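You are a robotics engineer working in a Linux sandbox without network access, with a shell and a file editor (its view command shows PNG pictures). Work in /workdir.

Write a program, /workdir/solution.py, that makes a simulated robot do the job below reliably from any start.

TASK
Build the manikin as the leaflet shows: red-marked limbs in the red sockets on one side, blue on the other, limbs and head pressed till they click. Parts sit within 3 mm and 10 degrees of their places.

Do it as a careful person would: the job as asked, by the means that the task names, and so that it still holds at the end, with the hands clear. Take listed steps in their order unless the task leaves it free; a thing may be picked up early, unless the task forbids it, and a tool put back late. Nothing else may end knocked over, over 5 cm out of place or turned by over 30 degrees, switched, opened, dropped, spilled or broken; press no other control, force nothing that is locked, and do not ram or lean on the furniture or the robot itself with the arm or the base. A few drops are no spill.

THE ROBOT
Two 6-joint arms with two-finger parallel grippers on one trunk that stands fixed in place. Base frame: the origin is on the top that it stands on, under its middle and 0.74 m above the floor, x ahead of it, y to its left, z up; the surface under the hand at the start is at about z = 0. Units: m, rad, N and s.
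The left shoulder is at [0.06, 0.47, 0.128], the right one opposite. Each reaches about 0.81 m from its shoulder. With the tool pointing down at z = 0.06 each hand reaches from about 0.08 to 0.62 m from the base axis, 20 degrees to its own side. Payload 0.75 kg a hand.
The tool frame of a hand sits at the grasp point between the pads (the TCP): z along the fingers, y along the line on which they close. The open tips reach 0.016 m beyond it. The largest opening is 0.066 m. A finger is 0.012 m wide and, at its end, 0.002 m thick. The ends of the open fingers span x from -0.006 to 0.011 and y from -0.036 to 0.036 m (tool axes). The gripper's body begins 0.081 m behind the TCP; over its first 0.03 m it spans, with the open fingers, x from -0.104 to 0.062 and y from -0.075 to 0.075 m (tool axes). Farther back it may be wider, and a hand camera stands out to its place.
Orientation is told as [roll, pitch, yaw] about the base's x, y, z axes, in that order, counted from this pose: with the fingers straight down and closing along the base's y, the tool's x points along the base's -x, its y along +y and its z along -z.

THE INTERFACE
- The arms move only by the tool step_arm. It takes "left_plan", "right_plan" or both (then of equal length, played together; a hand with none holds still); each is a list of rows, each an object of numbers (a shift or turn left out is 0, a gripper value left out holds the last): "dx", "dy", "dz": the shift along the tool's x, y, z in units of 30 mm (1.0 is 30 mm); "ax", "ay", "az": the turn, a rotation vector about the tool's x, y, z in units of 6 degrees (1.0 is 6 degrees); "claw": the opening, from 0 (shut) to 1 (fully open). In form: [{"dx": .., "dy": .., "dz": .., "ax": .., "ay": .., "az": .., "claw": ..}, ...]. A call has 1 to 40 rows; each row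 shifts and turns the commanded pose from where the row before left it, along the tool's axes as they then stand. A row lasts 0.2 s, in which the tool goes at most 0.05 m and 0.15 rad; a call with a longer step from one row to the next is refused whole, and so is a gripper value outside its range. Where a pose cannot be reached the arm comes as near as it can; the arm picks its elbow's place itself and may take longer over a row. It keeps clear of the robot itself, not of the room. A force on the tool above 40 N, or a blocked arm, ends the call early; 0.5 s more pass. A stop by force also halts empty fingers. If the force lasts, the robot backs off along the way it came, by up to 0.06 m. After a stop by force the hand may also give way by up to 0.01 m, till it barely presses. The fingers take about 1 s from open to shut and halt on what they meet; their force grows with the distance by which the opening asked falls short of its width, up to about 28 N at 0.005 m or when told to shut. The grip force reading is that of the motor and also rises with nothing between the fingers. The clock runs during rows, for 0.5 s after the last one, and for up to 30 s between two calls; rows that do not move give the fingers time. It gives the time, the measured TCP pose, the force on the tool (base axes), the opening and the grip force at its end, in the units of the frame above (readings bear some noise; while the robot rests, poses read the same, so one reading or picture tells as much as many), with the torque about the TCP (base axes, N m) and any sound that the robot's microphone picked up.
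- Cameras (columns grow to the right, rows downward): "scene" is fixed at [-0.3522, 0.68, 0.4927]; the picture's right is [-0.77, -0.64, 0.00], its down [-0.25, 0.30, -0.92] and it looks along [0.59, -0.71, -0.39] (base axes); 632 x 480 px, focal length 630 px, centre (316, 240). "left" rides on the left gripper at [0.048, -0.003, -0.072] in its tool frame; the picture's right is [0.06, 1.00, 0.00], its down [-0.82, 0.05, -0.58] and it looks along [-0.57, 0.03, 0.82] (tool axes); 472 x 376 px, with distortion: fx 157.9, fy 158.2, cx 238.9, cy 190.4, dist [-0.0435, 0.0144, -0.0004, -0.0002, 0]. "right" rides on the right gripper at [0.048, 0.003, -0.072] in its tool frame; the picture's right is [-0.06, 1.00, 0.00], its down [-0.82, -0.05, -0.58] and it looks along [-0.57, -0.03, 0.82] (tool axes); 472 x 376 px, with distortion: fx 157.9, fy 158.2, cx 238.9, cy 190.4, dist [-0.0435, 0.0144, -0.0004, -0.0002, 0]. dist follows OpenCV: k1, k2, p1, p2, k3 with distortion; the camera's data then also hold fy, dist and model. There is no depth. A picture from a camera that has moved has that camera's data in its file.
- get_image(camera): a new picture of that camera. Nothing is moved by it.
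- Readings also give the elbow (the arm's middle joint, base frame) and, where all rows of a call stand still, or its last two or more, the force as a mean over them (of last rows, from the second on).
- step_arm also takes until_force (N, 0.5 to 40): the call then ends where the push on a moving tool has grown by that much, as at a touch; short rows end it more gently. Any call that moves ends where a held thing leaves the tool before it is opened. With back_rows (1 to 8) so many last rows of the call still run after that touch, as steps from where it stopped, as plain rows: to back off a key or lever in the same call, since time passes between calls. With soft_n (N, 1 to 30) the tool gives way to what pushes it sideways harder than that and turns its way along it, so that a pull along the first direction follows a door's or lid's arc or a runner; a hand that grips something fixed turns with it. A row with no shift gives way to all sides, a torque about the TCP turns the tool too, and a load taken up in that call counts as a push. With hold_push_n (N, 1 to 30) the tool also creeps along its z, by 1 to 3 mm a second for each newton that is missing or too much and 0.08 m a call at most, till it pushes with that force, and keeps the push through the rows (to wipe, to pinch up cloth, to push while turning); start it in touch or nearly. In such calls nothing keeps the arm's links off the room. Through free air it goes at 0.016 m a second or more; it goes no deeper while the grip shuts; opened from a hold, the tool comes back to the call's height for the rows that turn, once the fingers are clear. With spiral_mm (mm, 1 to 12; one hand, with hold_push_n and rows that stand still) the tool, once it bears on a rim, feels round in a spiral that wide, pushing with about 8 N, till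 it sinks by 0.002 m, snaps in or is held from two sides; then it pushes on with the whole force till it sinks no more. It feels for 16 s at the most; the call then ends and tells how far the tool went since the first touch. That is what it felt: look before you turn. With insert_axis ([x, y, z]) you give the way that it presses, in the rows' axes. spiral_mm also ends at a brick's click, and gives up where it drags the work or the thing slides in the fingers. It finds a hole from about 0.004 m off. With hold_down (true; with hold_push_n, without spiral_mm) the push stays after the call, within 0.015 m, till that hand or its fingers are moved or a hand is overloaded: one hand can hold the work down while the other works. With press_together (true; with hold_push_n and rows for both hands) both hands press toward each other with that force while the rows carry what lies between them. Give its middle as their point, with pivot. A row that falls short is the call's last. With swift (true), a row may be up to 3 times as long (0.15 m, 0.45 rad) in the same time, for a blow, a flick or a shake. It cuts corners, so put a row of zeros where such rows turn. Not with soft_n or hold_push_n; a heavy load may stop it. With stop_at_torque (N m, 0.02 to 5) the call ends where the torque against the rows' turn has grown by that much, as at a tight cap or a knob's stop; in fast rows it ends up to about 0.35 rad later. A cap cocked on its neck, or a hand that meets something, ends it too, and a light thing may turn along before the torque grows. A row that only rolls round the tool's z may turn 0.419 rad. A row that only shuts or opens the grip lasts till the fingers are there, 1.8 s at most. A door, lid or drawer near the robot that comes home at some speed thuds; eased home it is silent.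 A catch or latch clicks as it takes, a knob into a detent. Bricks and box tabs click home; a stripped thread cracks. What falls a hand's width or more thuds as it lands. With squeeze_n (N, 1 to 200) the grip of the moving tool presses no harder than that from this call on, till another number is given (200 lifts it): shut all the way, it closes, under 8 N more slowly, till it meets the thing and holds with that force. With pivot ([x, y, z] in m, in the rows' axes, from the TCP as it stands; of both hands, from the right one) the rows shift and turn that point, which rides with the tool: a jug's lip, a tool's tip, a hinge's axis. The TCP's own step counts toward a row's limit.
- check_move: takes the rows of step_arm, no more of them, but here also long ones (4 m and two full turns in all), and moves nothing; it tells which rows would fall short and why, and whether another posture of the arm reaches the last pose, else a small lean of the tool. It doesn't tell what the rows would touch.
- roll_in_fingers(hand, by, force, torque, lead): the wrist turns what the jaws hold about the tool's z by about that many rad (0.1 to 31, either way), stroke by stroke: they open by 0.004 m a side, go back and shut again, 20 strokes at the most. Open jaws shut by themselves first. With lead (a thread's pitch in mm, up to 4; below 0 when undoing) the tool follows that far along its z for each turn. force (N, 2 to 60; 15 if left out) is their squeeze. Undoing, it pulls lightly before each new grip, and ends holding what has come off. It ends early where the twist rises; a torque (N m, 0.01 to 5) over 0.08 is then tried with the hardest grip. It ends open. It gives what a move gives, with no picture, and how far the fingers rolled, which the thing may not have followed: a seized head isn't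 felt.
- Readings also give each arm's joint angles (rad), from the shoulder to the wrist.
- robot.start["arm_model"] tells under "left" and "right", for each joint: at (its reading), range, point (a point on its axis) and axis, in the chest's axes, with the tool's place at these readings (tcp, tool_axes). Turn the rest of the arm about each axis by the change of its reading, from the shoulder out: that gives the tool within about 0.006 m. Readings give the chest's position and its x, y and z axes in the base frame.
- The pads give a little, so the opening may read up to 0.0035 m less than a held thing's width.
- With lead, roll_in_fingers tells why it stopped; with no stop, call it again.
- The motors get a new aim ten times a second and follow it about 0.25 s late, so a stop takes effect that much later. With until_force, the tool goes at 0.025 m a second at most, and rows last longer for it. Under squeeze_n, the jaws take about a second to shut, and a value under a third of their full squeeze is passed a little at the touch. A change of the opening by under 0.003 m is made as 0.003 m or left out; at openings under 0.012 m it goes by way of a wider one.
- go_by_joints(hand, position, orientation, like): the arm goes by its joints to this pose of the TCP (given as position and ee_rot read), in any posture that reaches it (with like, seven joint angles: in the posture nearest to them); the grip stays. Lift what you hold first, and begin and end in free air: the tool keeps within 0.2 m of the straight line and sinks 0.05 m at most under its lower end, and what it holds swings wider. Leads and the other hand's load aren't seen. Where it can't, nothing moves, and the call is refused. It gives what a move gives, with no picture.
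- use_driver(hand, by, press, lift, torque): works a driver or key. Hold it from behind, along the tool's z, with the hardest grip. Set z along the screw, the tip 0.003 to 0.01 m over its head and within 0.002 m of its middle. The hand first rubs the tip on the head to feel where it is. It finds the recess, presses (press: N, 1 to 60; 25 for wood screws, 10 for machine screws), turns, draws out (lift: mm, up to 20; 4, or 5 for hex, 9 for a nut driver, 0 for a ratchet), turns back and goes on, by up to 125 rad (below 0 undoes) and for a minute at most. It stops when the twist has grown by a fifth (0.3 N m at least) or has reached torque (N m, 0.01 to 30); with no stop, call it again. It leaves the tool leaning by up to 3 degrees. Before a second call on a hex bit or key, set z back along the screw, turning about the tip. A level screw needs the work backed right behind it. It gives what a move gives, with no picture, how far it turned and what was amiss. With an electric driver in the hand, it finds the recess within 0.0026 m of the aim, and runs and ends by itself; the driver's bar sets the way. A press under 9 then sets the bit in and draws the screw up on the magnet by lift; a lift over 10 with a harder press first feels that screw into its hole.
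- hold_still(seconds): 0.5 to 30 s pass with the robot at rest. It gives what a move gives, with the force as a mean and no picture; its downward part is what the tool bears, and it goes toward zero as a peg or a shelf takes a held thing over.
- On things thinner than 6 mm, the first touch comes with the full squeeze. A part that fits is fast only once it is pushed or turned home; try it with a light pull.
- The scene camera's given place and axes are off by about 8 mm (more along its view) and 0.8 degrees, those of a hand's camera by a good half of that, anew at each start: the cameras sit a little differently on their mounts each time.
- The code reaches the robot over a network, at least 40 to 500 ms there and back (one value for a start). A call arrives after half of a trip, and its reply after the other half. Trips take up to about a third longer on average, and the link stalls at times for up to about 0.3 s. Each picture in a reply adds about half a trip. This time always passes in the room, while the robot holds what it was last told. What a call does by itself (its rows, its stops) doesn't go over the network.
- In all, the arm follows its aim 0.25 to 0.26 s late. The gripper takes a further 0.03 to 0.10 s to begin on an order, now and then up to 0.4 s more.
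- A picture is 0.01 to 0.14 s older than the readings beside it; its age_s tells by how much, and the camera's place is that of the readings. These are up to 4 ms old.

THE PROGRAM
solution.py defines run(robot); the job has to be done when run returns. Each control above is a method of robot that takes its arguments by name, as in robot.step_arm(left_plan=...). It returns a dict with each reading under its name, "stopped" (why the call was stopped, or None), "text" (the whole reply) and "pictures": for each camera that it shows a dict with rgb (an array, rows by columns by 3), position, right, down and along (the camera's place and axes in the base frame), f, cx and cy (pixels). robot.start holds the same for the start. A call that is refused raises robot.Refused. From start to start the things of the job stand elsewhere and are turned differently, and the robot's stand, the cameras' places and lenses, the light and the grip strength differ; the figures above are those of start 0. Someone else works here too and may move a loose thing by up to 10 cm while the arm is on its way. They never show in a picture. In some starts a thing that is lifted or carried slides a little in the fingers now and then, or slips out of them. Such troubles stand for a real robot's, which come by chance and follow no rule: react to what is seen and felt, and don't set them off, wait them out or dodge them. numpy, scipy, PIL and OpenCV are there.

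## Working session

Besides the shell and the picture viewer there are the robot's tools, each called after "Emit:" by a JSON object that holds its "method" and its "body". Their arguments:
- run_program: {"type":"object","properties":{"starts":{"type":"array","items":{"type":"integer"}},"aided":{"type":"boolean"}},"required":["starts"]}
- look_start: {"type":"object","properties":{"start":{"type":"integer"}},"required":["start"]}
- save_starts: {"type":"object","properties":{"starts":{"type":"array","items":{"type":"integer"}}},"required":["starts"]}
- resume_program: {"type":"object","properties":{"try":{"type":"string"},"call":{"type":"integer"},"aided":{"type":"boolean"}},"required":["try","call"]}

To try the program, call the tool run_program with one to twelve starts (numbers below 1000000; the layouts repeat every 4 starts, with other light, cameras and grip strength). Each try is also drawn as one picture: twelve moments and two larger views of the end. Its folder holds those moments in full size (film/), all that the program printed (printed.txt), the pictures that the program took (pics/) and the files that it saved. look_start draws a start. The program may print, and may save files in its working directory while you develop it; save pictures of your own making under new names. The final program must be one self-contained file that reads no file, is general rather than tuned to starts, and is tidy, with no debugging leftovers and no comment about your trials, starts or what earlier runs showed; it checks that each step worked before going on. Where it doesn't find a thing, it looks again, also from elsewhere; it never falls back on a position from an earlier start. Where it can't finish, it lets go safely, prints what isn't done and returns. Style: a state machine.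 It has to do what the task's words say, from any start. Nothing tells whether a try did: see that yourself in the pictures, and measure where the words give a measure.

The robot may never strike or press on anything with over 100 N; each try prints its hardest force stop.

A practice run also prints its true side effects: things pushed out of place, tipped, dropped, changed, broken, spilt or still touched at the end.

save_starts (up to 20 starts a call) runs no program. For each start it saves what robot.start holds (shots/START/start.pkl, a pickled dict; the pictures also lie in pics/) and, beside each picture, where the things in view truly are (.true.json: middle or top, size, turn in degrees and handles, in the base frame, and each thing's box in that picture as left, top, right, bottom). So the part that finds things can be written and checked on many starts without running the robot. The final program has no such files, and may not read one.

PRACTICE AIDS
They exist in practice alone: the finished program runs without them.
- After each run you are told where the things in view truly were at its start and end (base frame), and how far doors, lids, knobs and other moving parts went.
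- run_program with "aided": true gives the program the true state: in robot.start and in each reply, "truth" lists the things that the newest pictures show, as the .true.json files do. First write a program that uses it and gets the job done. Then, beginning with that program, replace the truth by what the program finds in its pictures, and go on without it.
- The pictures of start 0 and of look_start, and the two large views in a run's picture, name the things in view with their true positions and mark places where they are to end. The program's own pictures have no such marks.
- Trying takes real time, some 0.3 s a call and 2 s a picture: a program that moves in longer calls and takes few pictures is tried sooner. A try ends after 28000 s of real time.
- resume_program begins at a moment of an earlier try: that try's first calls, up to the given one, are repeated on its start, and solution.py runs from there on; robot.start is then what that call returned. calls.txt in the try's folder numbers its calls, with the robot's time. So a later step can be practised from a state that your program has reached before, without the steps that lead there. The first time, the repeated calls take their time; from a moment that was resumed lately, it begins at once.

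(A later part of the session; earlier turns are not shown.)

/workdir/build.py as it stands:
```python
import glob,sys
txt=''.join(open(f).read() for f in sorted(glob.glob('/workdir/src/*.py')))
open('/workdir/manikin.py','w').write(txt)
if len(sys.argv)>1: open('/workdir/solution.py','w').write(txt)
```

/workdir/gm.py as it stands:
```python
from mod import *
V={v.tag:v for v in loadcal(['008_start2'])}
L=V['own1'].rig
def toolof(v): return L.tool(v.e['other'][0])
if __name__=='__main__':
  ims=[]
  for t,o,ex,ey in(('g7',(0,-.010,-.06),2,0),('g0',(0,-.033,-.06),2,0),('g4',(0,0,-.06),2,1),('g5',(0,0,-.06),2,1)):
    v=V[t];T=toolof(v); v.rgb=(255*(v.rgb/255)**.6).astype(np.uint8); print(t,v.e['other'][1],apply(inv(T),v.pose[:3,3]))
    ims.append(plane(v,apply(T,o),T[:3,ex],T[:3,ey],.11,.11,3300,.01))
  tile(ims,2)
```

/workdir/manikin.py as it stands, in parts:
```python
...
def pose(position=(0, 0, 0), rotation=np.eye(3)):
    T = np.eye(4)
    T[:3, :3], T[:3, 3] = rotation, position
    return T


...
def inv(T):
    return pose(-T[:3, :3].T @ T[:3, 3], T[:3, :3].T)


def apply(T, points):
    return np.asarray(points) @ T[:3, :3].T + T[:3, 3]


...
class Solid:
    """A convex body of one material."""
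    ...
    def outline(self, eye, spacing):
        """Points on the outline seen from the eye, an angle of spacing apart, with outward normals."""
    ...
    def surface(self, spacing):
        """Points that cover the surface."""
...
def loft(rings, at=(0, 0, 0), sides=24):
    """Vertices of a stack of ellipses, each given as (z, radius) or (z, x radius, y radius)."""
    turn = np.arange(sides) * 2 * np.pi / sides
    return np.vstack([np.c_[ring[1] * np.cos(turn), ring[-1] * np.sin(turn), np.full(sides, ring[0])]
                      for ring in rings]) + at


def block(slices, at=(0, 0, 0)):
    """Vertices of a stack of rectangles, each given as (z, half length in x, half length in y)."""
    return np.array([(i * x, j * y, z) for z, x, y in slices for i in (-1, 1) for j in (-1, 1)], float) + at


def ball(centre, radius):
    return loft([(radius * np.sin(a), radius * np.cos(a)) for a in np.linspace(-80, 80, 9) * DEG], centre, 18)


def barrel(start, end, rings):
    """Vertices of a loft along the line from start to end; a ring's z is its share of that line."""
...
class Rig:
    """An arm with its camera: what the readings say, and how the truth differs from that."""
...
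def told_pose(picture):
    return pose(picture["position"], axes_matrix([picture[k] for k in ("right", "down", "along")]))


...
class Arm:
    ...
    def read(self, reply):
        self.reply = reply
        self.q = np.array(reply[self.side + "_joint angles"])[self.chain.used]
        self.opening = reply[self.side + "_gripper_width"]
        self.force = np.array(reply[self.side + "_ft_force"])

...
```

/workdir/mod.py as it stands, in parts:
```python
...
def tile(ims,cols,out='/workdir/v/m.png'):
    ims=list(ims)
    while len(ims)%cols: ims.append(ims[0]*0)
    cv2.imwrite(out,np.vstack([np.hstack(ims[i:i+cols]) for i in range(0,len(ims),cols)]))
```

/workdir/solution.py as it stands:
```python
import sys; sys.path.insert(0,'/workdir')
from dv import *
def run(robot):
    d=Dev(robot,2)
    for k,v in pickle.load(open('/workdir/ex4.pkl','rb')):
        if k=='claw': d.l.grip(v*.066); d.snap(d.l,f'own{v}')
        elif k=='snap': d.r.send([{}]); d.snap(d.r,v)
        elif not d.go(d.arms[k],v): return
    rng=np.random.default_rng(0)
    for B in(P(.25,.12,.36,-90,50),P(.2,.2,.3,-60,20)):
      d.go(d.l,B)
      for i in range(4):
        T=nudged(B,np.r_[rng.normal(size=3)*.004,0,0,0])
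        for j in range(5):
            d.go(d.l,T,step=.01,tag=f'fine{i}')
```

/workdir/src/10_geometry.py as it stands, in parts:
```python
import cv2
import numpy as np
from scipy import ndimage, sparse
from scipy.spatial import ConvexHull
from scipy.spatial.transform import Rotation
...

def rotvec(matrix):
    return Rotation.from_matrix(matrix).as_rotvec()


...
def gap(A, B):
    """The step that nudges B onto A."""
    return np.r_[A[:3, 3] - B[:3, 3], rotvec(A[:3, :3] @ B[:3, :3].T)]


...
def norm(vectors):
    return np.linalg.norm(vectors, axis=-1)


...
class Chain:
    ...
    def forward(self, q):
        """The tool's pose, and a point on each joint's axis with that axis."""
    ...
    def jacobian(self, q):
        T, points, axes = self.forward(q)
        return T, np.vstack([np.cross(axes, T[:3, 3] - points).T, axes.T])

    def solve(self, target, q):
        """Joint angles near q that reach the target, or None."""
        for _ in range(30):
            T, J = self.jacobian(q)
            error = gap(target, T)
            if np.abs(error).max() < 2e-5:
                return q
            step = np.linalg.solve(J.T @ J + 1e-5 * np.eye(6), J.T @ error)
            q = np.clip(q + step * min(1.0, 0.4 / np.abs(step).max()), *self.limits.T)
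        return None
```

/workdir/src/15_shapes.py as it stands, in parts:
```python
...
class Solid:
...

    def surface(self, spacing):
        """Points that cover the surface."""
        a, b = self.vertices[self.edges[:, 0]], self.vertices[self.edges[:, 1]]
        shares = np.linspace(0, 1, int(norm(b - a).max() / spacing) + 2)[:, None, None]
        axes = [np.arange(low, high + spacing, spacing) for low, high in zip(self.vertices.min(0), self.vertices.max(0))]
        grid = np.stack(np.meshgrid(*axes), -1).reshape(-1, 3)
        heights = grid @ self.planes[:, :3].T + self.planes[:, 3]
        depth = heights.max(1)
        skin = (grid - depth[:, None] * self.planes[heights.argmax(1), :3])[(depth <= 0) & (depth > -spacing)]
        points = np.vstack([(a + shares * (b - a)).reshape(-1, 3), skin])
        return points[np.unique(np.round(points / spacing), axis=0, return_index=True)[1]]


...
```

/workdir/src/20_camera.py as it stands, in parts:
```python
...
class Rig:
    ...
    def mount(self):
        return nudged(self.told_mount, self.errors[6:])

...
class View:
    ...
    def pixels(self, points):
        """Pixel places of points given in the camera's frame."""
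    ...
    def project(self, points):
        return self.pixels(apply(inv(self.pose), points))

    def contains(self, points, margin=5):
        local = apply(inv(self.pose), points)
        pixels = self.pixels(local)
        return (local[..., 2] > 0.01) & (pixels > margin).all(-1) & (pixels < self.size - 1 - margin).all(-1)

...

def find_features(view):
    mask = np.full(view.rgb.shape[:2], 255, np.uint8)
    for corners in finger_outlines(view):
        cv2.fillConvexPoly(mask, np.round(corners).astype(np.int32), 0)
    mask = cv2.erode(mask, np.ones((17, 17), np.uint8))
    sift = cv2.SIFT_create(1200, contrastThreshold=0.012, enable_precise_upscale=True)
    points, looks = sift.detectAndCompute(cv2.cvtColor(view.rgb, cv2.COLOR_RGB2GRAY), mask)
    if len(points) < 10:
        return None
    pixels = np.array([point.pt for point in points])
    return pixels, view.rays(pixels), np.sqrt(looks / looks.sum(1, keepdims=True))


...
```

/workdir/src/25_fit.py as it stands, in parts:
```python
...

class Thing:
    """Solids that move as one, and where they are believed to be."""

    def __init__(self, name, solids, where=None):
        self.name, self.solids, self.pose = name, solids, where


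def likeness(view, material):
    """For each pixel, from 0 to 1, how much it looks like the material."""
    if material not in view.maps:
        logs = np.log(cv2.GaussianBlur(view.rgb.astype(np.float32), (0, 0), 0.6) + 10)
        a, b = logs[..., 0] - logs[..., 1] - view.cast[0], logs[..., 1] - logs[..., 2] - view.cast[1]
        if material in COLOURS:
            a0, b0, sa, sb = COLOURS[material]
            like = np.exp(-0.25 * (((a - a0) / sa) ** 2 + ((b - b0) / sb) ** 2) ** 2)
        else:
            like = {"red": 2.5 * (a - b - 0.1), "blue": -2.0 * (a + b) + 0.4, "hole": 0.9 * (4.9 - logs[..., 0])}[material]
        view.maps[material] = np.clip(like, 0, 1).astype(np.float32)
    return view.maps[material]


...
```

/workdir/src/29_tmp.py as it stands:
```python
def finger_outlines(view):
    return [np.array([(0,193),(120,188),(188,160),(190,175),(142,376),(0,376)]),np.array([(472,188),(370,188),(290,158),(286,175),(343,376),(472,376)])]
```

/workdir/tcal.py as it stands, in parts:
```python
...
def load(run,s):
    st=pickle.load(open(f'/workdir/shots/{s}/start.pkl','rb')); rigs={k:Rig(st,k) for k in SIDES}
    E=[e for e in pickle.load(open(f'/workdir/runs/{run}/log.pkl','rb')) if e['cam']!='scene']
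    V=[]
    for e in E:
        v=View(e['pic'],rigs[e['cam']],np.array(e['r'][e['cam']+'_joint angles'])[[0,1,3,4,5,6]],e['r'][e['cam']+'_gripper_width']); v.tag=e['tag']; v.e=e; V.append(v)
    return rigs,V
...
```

View /workdir/v/m.png

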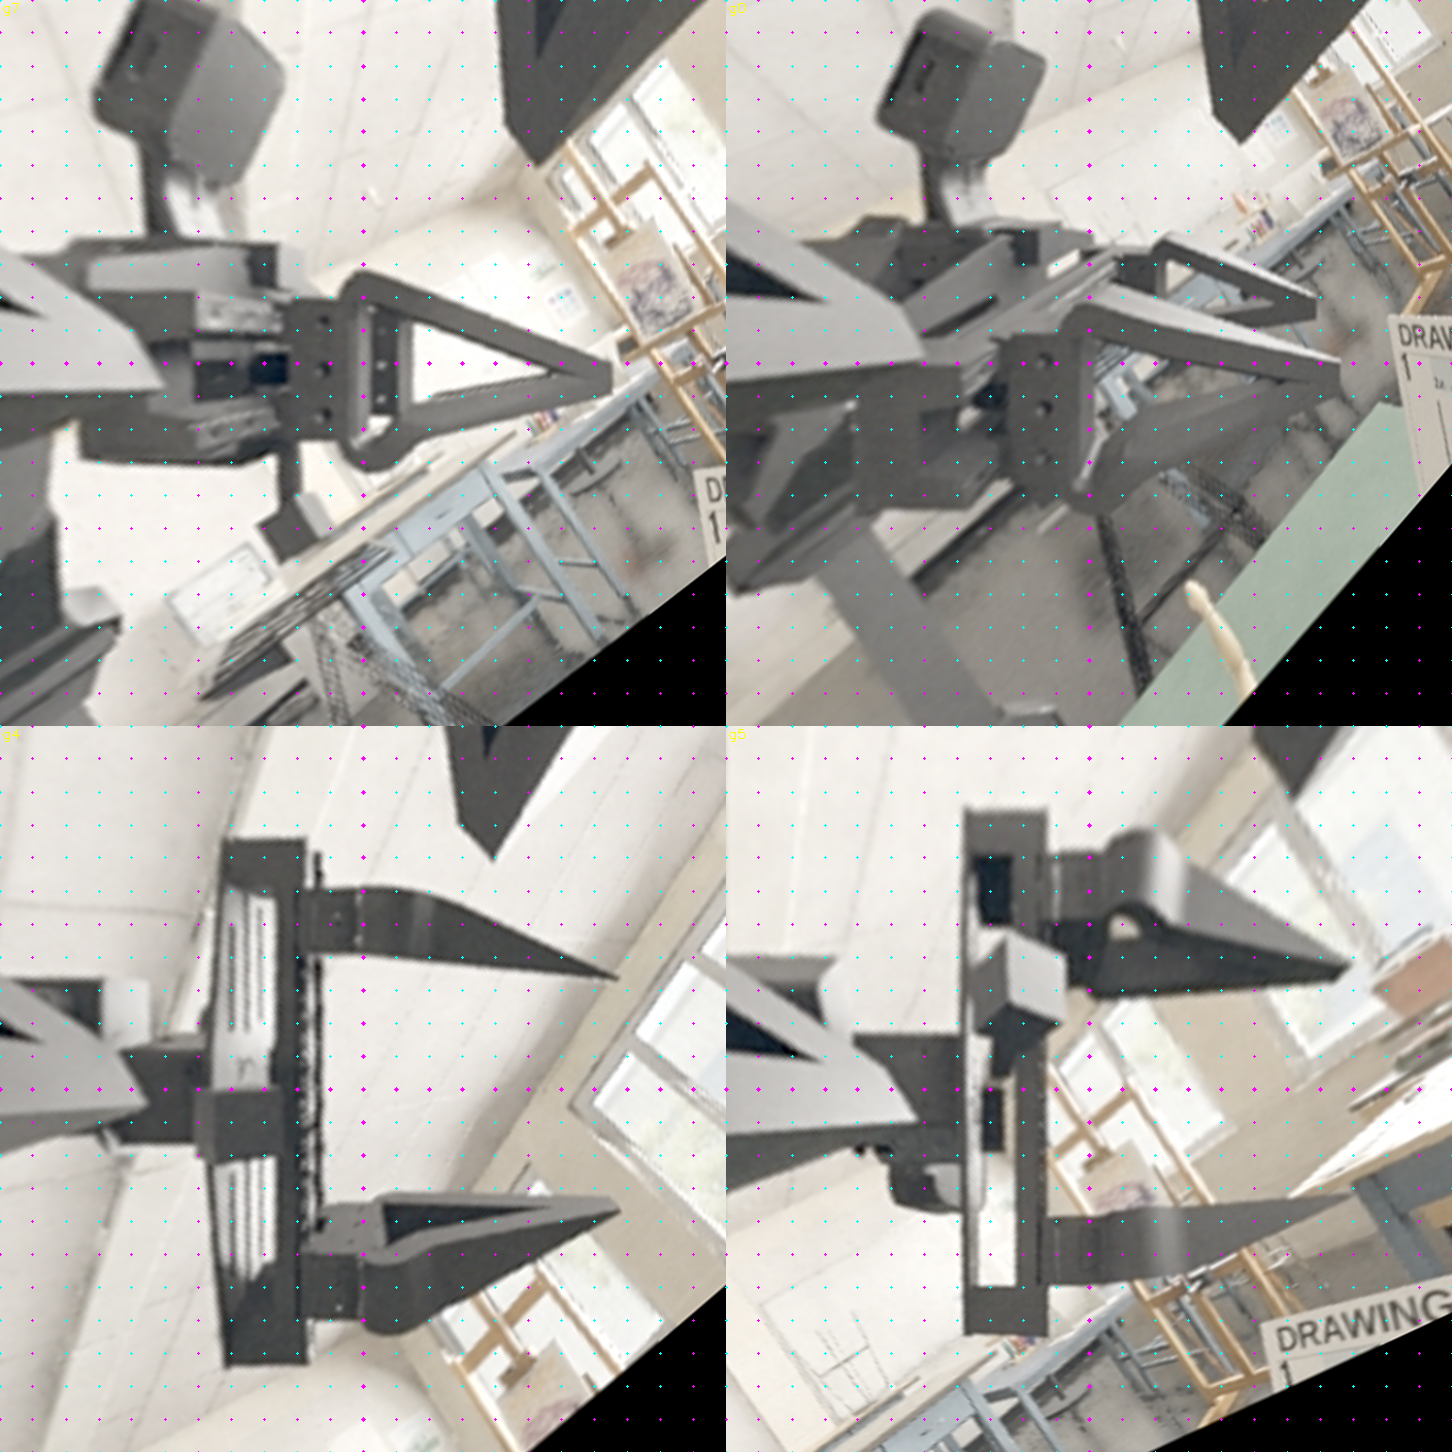

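```bash
cd /workdir && export OMP_NUM_THREADS=1 && rm src/29_tmp.py && cat > src/17_models.py <<'E'


# ---------------------------------------------------------------- the shapes of the job, in millimetres
# A part's frame has x towards the manikin's blue side, y towards its back and z up.

def solids(*pieces):
    return [Solid(np.asarray(vertices) / 1000, material) for vertices, material in pieces]


def patch(x, y, z, half_x, half_y):
    return block([(z - 0.1, half_x, half_y), (z + 0.1, half_x, half_y)], (x, y, 0))


def disc(x, y, z, radius):
    return loft([(z - 0.1, radius), (z + 0.1, radius)], (x, y, 0), 18)


def cuboid(x, y, z):
    return [(a, b, c) for a in x for b in y for c in z]


def leg_shape(ankle, knee, hip, colour):
    toe = [(8.2 * np.cos(a), -14.9 - 5.5 * np.sin(a)) for a in np.linspace(0, np.pi, 7)]
    sole = toe + [(-8.2, 10.7), (8.2, 10.7), (-6.2, 12.7), (6.2, 12.7)]
    return solids(([(x, y, z) for x, y in sole for z in (0, 8)], "wood"),
                  (ball(ankle, 6), "wood"), (ball(knee, 8.4), "wood"), (ball(hip, 10.6), "wood"),
                  (barrel(ankle, knee, [(0.06, 5.3), (0.35, 7.8), (0.68, 10.2), (0.93, 8.8)]), "wood"),
                  (barrel(knee, hip, [(0.07, 8.4), (0.35, 10.6), (0.68, 12.7), (0.88, 10.8)]), "wood"),
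                  (disc(0, -11.7, 8.1, 4.4), colour))


def arm_shape(shoulder, elbow, wrist, tip, colour):
    return solids((loft([(0, 6.8), (5.7, 6.8)], sides=18), colour),
                  (ball(shoulder, 9.7), "wood"), (ball(elbow, 6.5), "wood"), (ball(wrist, 4.9), "wood"),
                  (barrel(shoulder, elbow, [(0.15, 7.2), (0.38, 8.3), (0.65, 7.4), (0.93, 5.9)]), "wood"),
                  (barrel(elbow, wrist, [(0.07, 6.1), (0.3, 7.3), (0.62, 6.4), (0.94, 4.6)]), "wood"),
                  (barrel(wrist, tip, [(0.1, 4), (0.45, 7), (1, 3.2)]), "wood"))


def holder_shape(post):
    return solids((block([(0, 75, 35), (19, 75, 35)]), "holder"),
                  (block([(19, 8.6, 12), (105, 8.6, 12)], (post, 0, 0)), "holder"))


SHAPES = {
    "stand": solids((loft([(0, 69.8), (15.5, 69.8), (18.5, 66.7)], sides=48), "base"),
                    (block([(18.5, 2.5, 2.5), (295, 2.5, 2.5), (297, 1.5, 1.5)]), "metal"),
                    (loft([(160, 5.5), (165, 5.5)], sides=18), "metal"),
                    (patch(-19.1, -4.6, 18.5, 4.7, 8.7), "hole"), (patch(34.2, -12.4, 18.5, 4.7, 8.7), "hole"),
                    (disc(-18.9, -37.7, 18.5, 5), "red"), (disc(33.7, -45.8, 18.5, 5), "blue")),
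    "red holder": holder_shape(-40),
    "blue holder": holder_shape(40),
    "red leg": leg_shape((0.3, 5.9, 6.2), (-0.1, 2.3, 68.3), (0.6, 2.6, 127.8), "red"),
    "blue leg": leg_shape((0.2, 6.8, 8.5), (-3.6, -6.5, 72.8), (-14.8, 13.1, 127.9), "blue"),
    "pelvis": solids((loft([(0, 27.9, 17.9), (7, 32.8, 20.4), (19, 30.8, 19.2), (32, 23.9, 14.9)]), "wood"),
                     (patch(0, 0, 32, 3.2, 3.2), "hole")),
    "waist": solids((loft([(0, 12.5), (4.5, 16.5), (9, 17.3), (13.5, 16.5), (18, 12.5)]), "wood"),
                    (disc(0, 0, 18, 4.3), "hole")),
    "chest": solids((loft([(0, 24.5, 11.4), (14.9, 33.5, 17), (29.8, 40.2, 20.2), (42.5, 43.3, 21.7)]), "wood"),
                    (loft([(42.5, 21, 20), (49.5, 20, 19), (54, 15, 14), (58, 8, 8)]), "wood"),
                    (disc(-33, 0, 42.5, 9), "red"), (disc(33, 0, 42.5, 9), "blue")),
    "neck": solids((loft([(0, 7.4), (3, 9.8), (12, 10.2), (15, 8.9)]), "wood"), (disc(0, 0, 15, 4.3), "hole")),
    "head": solids((loft([(0, 10.2), (5, 13.4), (13, 15.8), (22, 16.5), (30, 14.8), (36, 10.5), (40, 1.7)]), "wood")),
    "red arm": arm_shape((-1.5, -0.1, 9.9), (-50, 0.3, 29.3), (-61.2, 0.4, 75.8), (-59.2, 0.4, 102.5), "red"),
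    "blue arm": arm_shape((8.2, -1.3, 9.8), (52.8, 0.9, -17.1), (48.8, -10.5, -63.5), (45.9, -17.7, -89), "blue"),
}

# The hand in its tool frame; a finger as it stands when shut, on the side of +y.
FINGER = solids((cuboid((-0.5, 10), (0.5, 2.5), [16]) + cuboid((-22, 23), (6, 24), [-45])
                 + cuboid((-27, 32), (7, 26), [-58]), "robot"),
                (cuboid((-20, 23), (7, 26), (-81, -58)), "robot"))
PALM = solids((cuboid((-22, 26), (-75, 75), (-105, -80)), "robot"),
              (cuboid((-38, 31), (-28, 28), (-165, -90)), "robot"),
              (cuboid((-106, -38), (-22, 22), (-140, -84)), "robot"))
HAND_CAMERA = solids((cuboid((26, 62), (-12, 12), (-92, -68)), "robot"))


def finger_poses(opening):
    return [pose((0, sign * opening / 2, 0), np.diag([1, sign, 1])) for sign in (1, -1)]
E
python - <<'E'
s=open('src/20_camera.py').read()
s=s.replace('''def find_features(view):
''','''def finger_outlines(view):
    """The outlines of the hand's own fingers in its picture."""
    to_camera = inv(view.rig.mount())
    return [cv2.convexHull(view.pixels(apply(to_camera @ T, solid.surface(0.008))).astype(np.float32))[:, 0]
            for T in finger_poses(view.opening) for solid in FINGER]


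def find_features(view):
''')
open('src/20_camera.py','w').write(s)
E
python build.py && python - <<'E'
from gm import *
ims=[]
def draw(im,v,T,S,k):
    for s in S:
        p,_=s.outline(apply(inv(T),v.pose[:3,3]),.012)
        X=apply(T,p); X=X[v.contains(X,0)]
        for a in v.project(X): cv2.circle(im,tuple(int(round(x)) for x in (a+.5)*k-.5),1,(0,255,0),-1)
for t in('own1','own0.3','own0','g0','g2','g6'):
    v=V[t]; im=cv2.resize((255*(v.rgb[...,::-1]/255)**.6).astype(np.uint8),None,fx=1.2,fy=1.2)
    T,w=(v.tool,v.opening) if t[0]=='o' else (toolof(v),v.e['other'][1]); print(w)
    for F in finger_poses(w): draw(im,v,T@F,FINGER,1.2)
    if t[0]=='g': draw(im,v,T,PALM+HAND_CAMERA,1.2)
    ims.append(im[::-1,::-1])
tile(ims,3)
E
```

```text
0.0661
0.0203
0.0
0.0661
0.0661
0.0203
```

View /workdir/v/m.png

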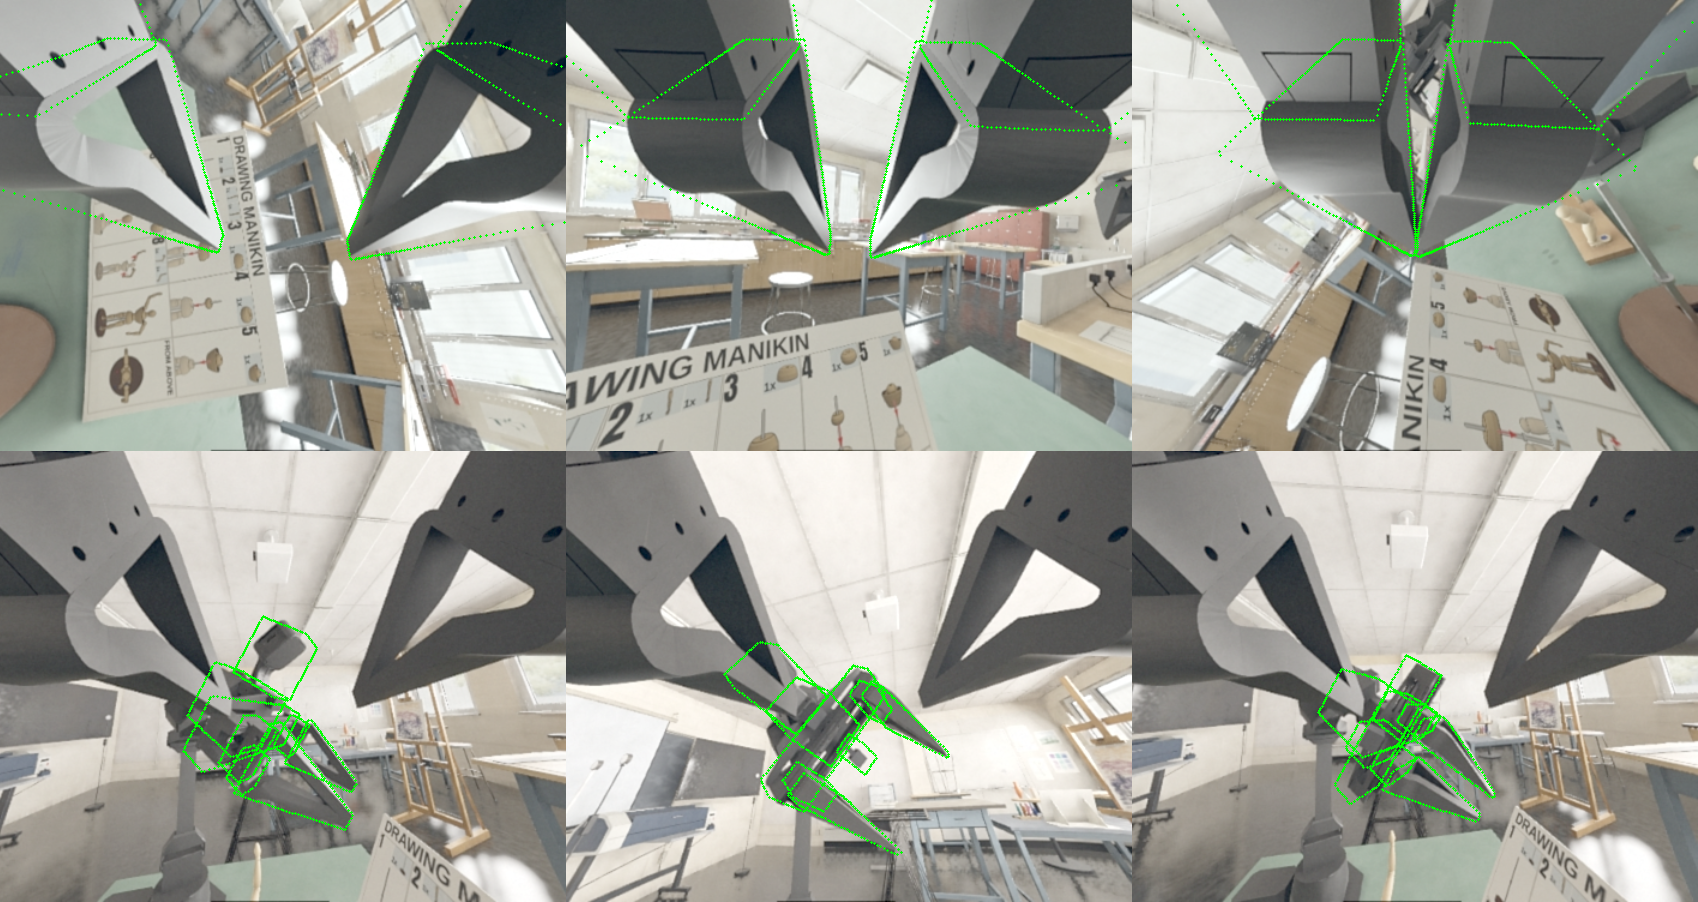

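```bash
cd /workdir && export OMP_NUM_THREADS=1 && python - <<'E'
from mod import *
import json,glob
seen={}
for f in glob.glob('shots/*/pics/*.true.json'):
    for t in json.load(open(f))['things']:
        if 'manikin' not in t['name'] and 'holder' not in t['name']: seen.setdefault(t['name'],set()).add((tuple(t['centre']),t['yaw']))
print(seen)
ims=[]
for s in(1,2,3,6,9,12):
    st=pickle.load(open(f'shots/{s}/start.pkl','rb')); p=st['pictures']['scene']; T=told_pose(p); im=p['rgb'][...,::-1].copy()
    def pr(X): l=apply(inv(T),X); return (l[:2]/l[2]*p['f']+[p['cx'],p['cy']]),p['f']/l[2]
    for z in np.arange(0,.7,.05):
        c,k=pr(np.array([-.0,0,z])); cv2.circle(im,tuple(c.astype(int)),2,(0,255,0),-1)
        c,k=pr(np.array([-.3*z,0,z])); cv2.circle(im,tuple(c.astype(int)),2,(0,0,255),-1)
    print(s,T[:3,3]); ims.append(cv2.resize(im,None,fx=.8,fy=.8))
tile(ims,3)
E
```

```text
{'leaflet': {((0.509, 0.065, 0.133), -87.0), ((0.532, 0.031, 0.133), -88.0), ((0.443, 0.067, 0.133), -92.0), ((0.485, 0.155, 0.133), -88.0)}, 'ink pad': {((0.015, -0.77, 0.147), -90.0)}}
1 [-0.549  -0.8574  0.4538]
2 [-0.4896 -0.7328  0.5366]
3 [-0.5479  0.8287  0.624 ]
6 [-0.5461 -0.6202  0.5543]
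9 [-0.3559 -0.5379  0.4754]
12 [-0.4597 -0.8741  0.6318]
```

View /workdir/v/m.png

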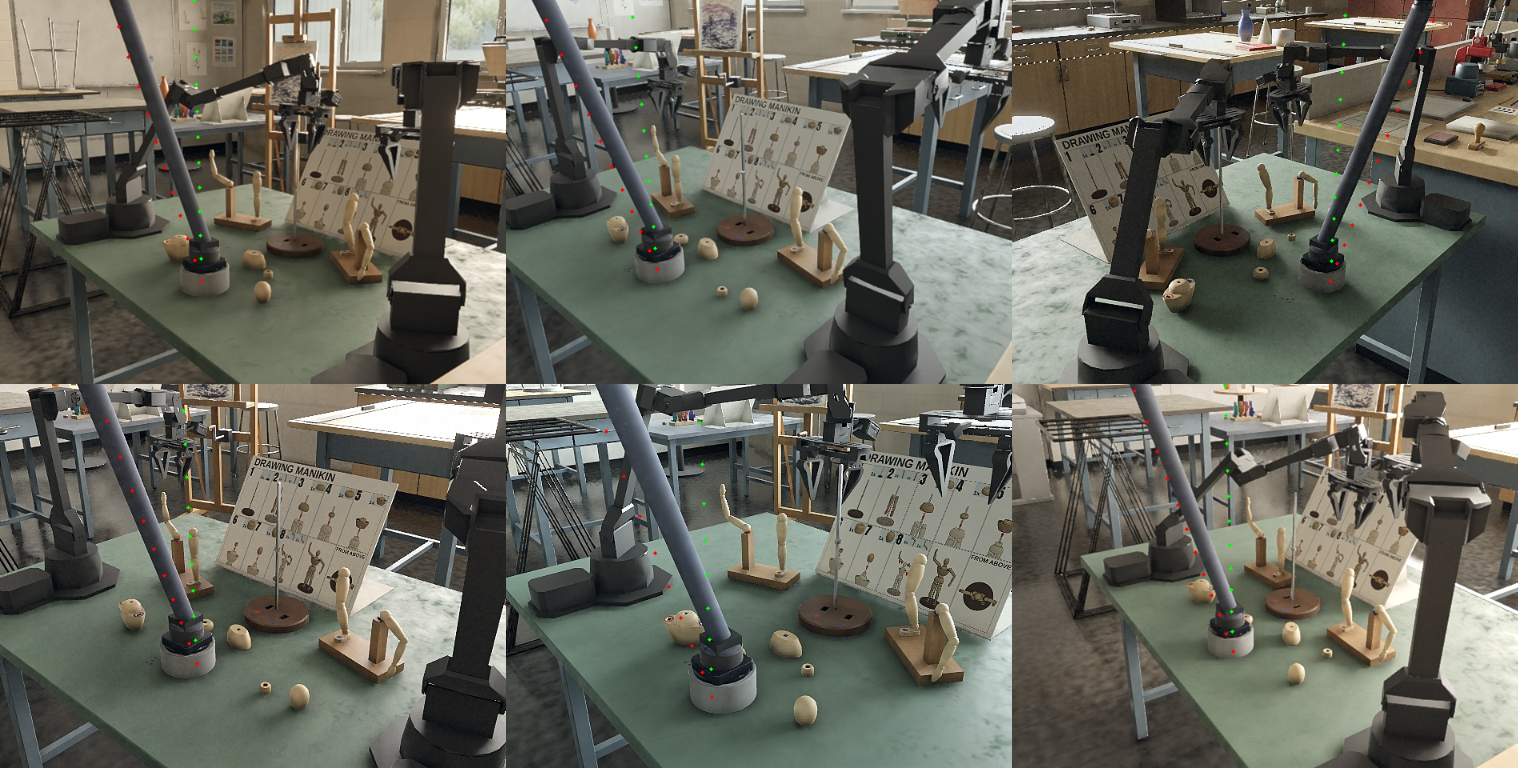

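```bash
cd /workdir && export OMP_NUM_THREADS=1 && python - <<'E'
s=open('src/17_models.py').read()
s=s.replace('''FINGER = solids((cuboid((-0.5, 10), (0.5, 2.5), [16]) + cuboid((-22, 23), (6, 24), [-45])
                 + cuboid((-27, 32), (7, 26), [-58]), "robot"),
                (cuboid((-20, 23), (7, 26), (-81, -58)), "robot"))
''','''FINGER = solids((cuboid((-0.5, 10), (0.5, 2.5), [16]) + cuboid((-20, 21), (5.5, 22), [-41]), "robot"),
                (cuboid((-20, 21), (5.5, 22), [-41]) + cuboid((-27, 32), (7, 25), (-52, -62))
                 + cuboid((-20, 23), (7, 25), [-81]), "robot"))
''')
s=s.replace('''

def finger_poses''','''TRUNK = solids((loft([(0, 48), (55, 48), (110, 38)]), "robot"),
               (barrel((0, 0, 80), (-260, 0, 700), [(0, 24), (1, 24)]), "robot"))


class Thing:
    """Solids that move as one, and where they are believed to be."""

    def __init__(self, name, shape, where=None, spacing=0.004):
        self.name, self.solids, self.pose, self.spacing = name, shape, where, spacing

    def at(self, where):
        return Thing(self.name, self.solids, where, self.spacing)

    def skin(self):
        """Points all over it, in its own frame."""
        return np.vstack([solid.surface(self.spacing) for solid in self.solids])


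def finger_poses''')
s+='''

def hand_things(tool, opening):
    return [Thing("finger", FINGER, tool @ T, 0.008) for T in finger_poses(opening)] + [Thing("palm", PALM, tool, 0.012)]
'''
open('src/17_models.py','w').write(s)
s=open('src/25_fit.py').read()
a=s.index('class Thing'); b=s.index('def likeness'); s=s[:a]+s[b:]
open('src/25_fit.py','w').write(s)
s=open('src/15_shapes.py').read()
s=s.replace("    def surface(self","    @lru_cache(200)\n    def surface(self")
open('src/15_shapes.py','w').write(s)
s=open('src/10_geometry.py').read()
s=s.replace("import cv2\n","from functools import lru_cache\n\nimport cv2\n").replace("import ConvexHull","import ConvexHull, cKDTree")
open('src/10_geometry.py','w').write(s)
E
cat > src/35_plan.py <<'E'


# ---------------------------------------------------------------- keeping clear

LINK_RADII = (0.075, 0.06, 0.04, 0.04)      # pedestal, upper arm, forearm, wrist
SWEEP = np.array([0.6, 0.6, 0.5, 0.25, 0.25, 0.12])       # how far each joint swings the hand, in m a radian
WIDE = 0.04     # clearances are not told beyond this


def link_ends(rig, q):
    tool, points, _ = rig.chain.forward(q + rig.errors[:6])
    return tool, np.array([points[1] * (1, 1, 0), points[1], points[2], points[4], tool[:3, 3] - 0.15 * tool[:3, 2]])


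def arm_things(rig, q, opening):
    """A whole arm as things that are in the way."""
    tool, ends = link_ends(rig, q)
    links = [Solid(np.vstack([ball(a, radius), ball(b, radius)])[::5], "robot")
             for a, b, radius in zip(ends, ends[1:], LINK_RADII)]
    return hand_things(tool, opening) + [Thing("camera", HAND_CAMERA, tool, 0.012), Thing("arm", links, pose(), 0.02)]


class Room:
    """The space that one arm has, with its fingers at some opening and perhaps a load (posed in the tool's frame)."""

    def __init__(self, rig, things):
        self.rig, self.hand = rig, []
        self.points = np.vstack([apply(thing.pose, thing.skin()) for thing in things])
        self.tree = cKDTree(self.points)

    def having(self, opening, load=None):
        room = copy(self)
        room.hand = [(T, solid, 0.0) for T in finger_poses(opening) for solid in FINGER]
        room.hand += [(pose(), solid, 0.003) for solid in PALM + HAND_CAMERA]
        room.hand += [(load.pose, solid, 0.0) for solid in load.solids] if load else []
        return room

    def hand_clearance(self, tool, extra=()):
        near = self.points[self.tree.query_ball_point(apply(tool, (0, 0, -0.04)), 0.17 + WIDE, return_sorted=False)]
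        least = WIDE
        for T, solid, pad in self.hand:
            T = tool @ T
            offsets = near - apply(T, solid.middle)
            close = near[np.einsum("ij,ij->i", offsets, offsets) < (solid.radius + pad + least) ** 2]
            least = min(least, (solid.vertices @ T[2, :3]).min() + T[2, 3] - pad)
            if len(close):
                least = min(least, solid.distance((close - T[:3, 3]) @ T[:3, :3]).min() - pad)
            for centres, radius in extra:
                least = min(least, solid.distance((centres - T[:3, 3]) @ T[:3, :3]).min() - radius)
        return least

    def clearance(self, q):
        tool, ends = link_ends(self.rig, q)
        balls = [np.linspace(a, b, n) for a, b, n in zip(ends, ends[1:], (3, 7, 9, 3))]
        least = min(norm(balls[3][:, None] - balls[i]).min() - LINK_RADII[i] - LINK_RADII[3] for i in (0, 1))
        for centres, radius in zip(balls[1:], LINK_RADII[1:]):
            distance = self.tree.query(centres, distance_upper_bound=radius + WIDE + 0.01)[0]
            least = min(least, distance.min() - radius - 0.008, centres[:, 2].min() - radius - 0.008)
        return min(least, self.hand_clearance(tool, list(zip(balls[:2], LINK_RADII))))

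    def reach(self, start, goal, margin):
        """How much of the straight way between two joint readings is free, as a share."""
        length, share, good = max(np.abs(goal - start) @ SWEEP, 1e-6), 0.0, 0.0
        while True:
            spare = self.clearance(start + share * (goal - start)) - margin
            if spare < 0 or share == 1:
                return good if spare < 0 else 1.0
            good, share = share, min(1.0, share + (1.5 * spare + 0.008) / length)

    def route(self, start, goal, margin=0.015):
        """Corners of a free way between two joint readings, or None; two random trees grow till they meet."""
        margin = min(margin, self.clearance(start) - 0.001, self.clearance(goal) - 0.001)
        if self.reach(start, goal, margin) == 1:
            return [goal]
        random = np.random.default_rng(0)
        trees = [[[start]], [[goal]]]

        def grow(tree, towards):
            way = min(tree, key=lambda way: np.abs(way[-1] - towards) @ SWEEP)
            share = self.reach(way[-1], towards, margin)
            tree.append(way + [way[-1] + share * (towards - way[-1])])
            return share

        for turn in range(160):
            this, that = trees[turn % 2], trees[1 - turn % 2]
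            towards = start + random.random() * (goal - start) + random.normal(size=6) * (0.25 + turn / 200)
            if grow(this, np.clip(towards + (0, -0.25, -0.1, 0, 0, 0), *self.rig.limits.T)) > 0 and grow(that, this[-1][-1]) == 1:
                way, corners = trees[0][-1] + trees[1][-1][-2::-1], [start]
                while len(way) > 1:
                    far = next(i for i in range(len(way) - 1, 0, -1) if i == 1 or self.reach(way[0], way[i], margin) == 1)
                    way = way[far:]
                    corners.append(way[0])
                return corners[1:]
        return None
E
python - <<'E'
s=open('/workdir/src/10_geometry.py').read()
s=s.replace("from functools","from copy import copy\nfrom functools")
a=s.index("    def solve(self, target, q):")
s=s[:a]+'''    def solve(self, target, q):
        """Joint angles near q that reach the target, or None."""
        for _ in range(30):
            T, J = self.jacobian(q)
            error = gap(target, T)
            if np.abs(error).max() < 2e-5:
                return q
            step = np.linalg.solve(J.T @ J + 1e-5 * np.eye(6), J.T @ error)
            q = q + step * min(1.0, 0.4 / np.abs(step).max())
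        return None
'''
s=s.replace('''def rotvec(matrix):
    return Rotation.from_matrix(matrix).as_rotvec()
''','''def rotvec(matrix):
    return cv2.Rodrigues(np.ascontiguousarray(matrix))[0][:, 0]
''') if 0 else s
open('/workdir/src/10_geometry.py','w').write(s)
E
python build.py; python - <<'E'
from dv import *
import timeit
st=pickle.load(open('shots/2/start.pkl','rb')); r=Rig(st,'left'); q=np.array([.9,0,1.2,-.5,1.2,.5]); T=r.tool(q)
for n,f in dict(fw=lambda:r.chain.forward(q),jac=lambda:r.chain.jacobian(q),gap=lambda:gap(T,pose()),solve=lambda:r.chain.solve(T,q+.05)).items(): print(n,timeit.timeit(f,number=200)/200*1e6)
z=np.zeros(6); 
for qq in(z,np.array([0,0,np.pi/2,0,0,0]),np.array([.5,0,np.pi/2,0,0,0]),np.array([0,0,np.pi/2,0,np.pi/2,0])):
    T,Pn,A=r.chain.forward(qq); print(Pn.round(4).tolist(),A.round(3).tolist(),T.round(4).tolist())
r=Rig(st,'right');T,Pn,A=r.chain.forward(z); print(Pn.round(4).tolist(),A.round(3).tolist(),T.round(4).tolist())
E
```

```text
fw 67.87239999539452
jac 84.22031000009156
gap 42.26402999847778
solve 546.3764399974025
[[0.06, 0.47, 0.08], [0.06, 0.47, 0.128], [0.1195, 0.47, 0.4281], [0.1196, 0.47, 0.6281], [0.1196, 0.47, 0.7281], [0.1196, 0.47, 0.8329]] [[0.0, 0.0, -1.0], [0.0, 1.0, 0.0], [0.0, 1.0, 0.0], [-0.0, -0.0, -1.0], [0.0, 1.0, -0.0], [0.0, -0.0, -1.0]] [[1.0, 0.0009, -0.0009, 0.1195], [-0.0009, 1.0, 0.0, 0.47], [0.0009, -0.0, 1.0, 0.9279], [0.0, 0.0, 0.0, 1.0]]
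[[0.06, 0.47, 0.08], [0.06, 0.47, 0.128], [0.1195, 0.47, 0.4281], [0.3196, 0.47, 0.428], [0.4196, 0.47, 0.4281], [0.5243, 0.47, 0.428]] [[0.0, 0.0, -1.0], [0.0, 1.0, 0.0], [0.0, 1.0, 0.0], [-1.0, -0.0, 0.0], [0.0, 1.0, 0.0], [-1.0, 0.0, -0.0]] [[0.0009, 0.0, 1.0, 0.6193], [-0.0009, 1.0, -0.0, 0.4699], [-1.0, -0.0009, 0.0009, 0.4281], [0.0, 0.0, 0.0, 1.0]]
[[0.06, 0.47, 0.08], [0.06, 0.47, 0.128], [0.1123, 0.4415, 0.4281], [0.2878, 0.3456, 0.428], [0.3756, 0.2976, 0.4281], [0.4675, 0.2474, 0.428]] [[0.0, 0.0, -1.0], [0.479, 0.878, 0.0], [0.479, 0.878, 0.0], [-0.878, 0.479, 0.0], [0.479, 0.878, 0.0], [-0.878, 0.479, -0.0]] [[0.0004, 0.4795, 0.8776, 0.5508], [-0.0012, 0.8776, -0.4795, 0.2018], [-1.0, -0.0009, 0.0009, 0.4281], [0.0, 0.0, 0.0, 1.0]]
[[0.06, 0.47, 0.08], [0.06, 0.47, 0.128], [0.1195, 0.47, 0.4281], [0.3196, 0.47, 0.428], [0.4196, 0.47, 0.4281], [0.4196, 0.47, 0.3233]] [[0.0, 0.0, -1.0], [0.0, 1.0, 0.0], [0.0, 1.0, 0.0], [-1.0, -0.0, 0.0], [0.0, 1.0, 0.0], [-0.0, -0.0, 1.0]] [[-1.0, -0.0008, 0.0009, 0.4197], [-0.0008, 1.0, 0.0, 0.47], [-0.0009, 0.0, -1.0, 0.2283], [0.0, 0.0, 0.0, 1.0]]
[[0.06, -0.47, 0.08], [0.06, -0.47, 0.128], [0.1196, -0.47, 0.428], [0.1196, -0.47, 0.628], [0.1195, -0.47, 0.728], [0.1195, -0.47, 0.8328]] [[0.0, 0.0, 1.0], [-0.0, 1.0, 0.0], [-0.0, 1.0, 0.0], [-0.0, -0.0, 1.0], [-0.0, 1.0, 0.0], [0.0, -0.0, 1.0]] [[1.0, -0.0008, -0.0008, 0.1195], [0.0008, 1.0, -0.0001, -0.47], [0.0008, 0.0001, 1.0, 0.9278], [0.0, 0.0, 0.0, 1.0]]
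```

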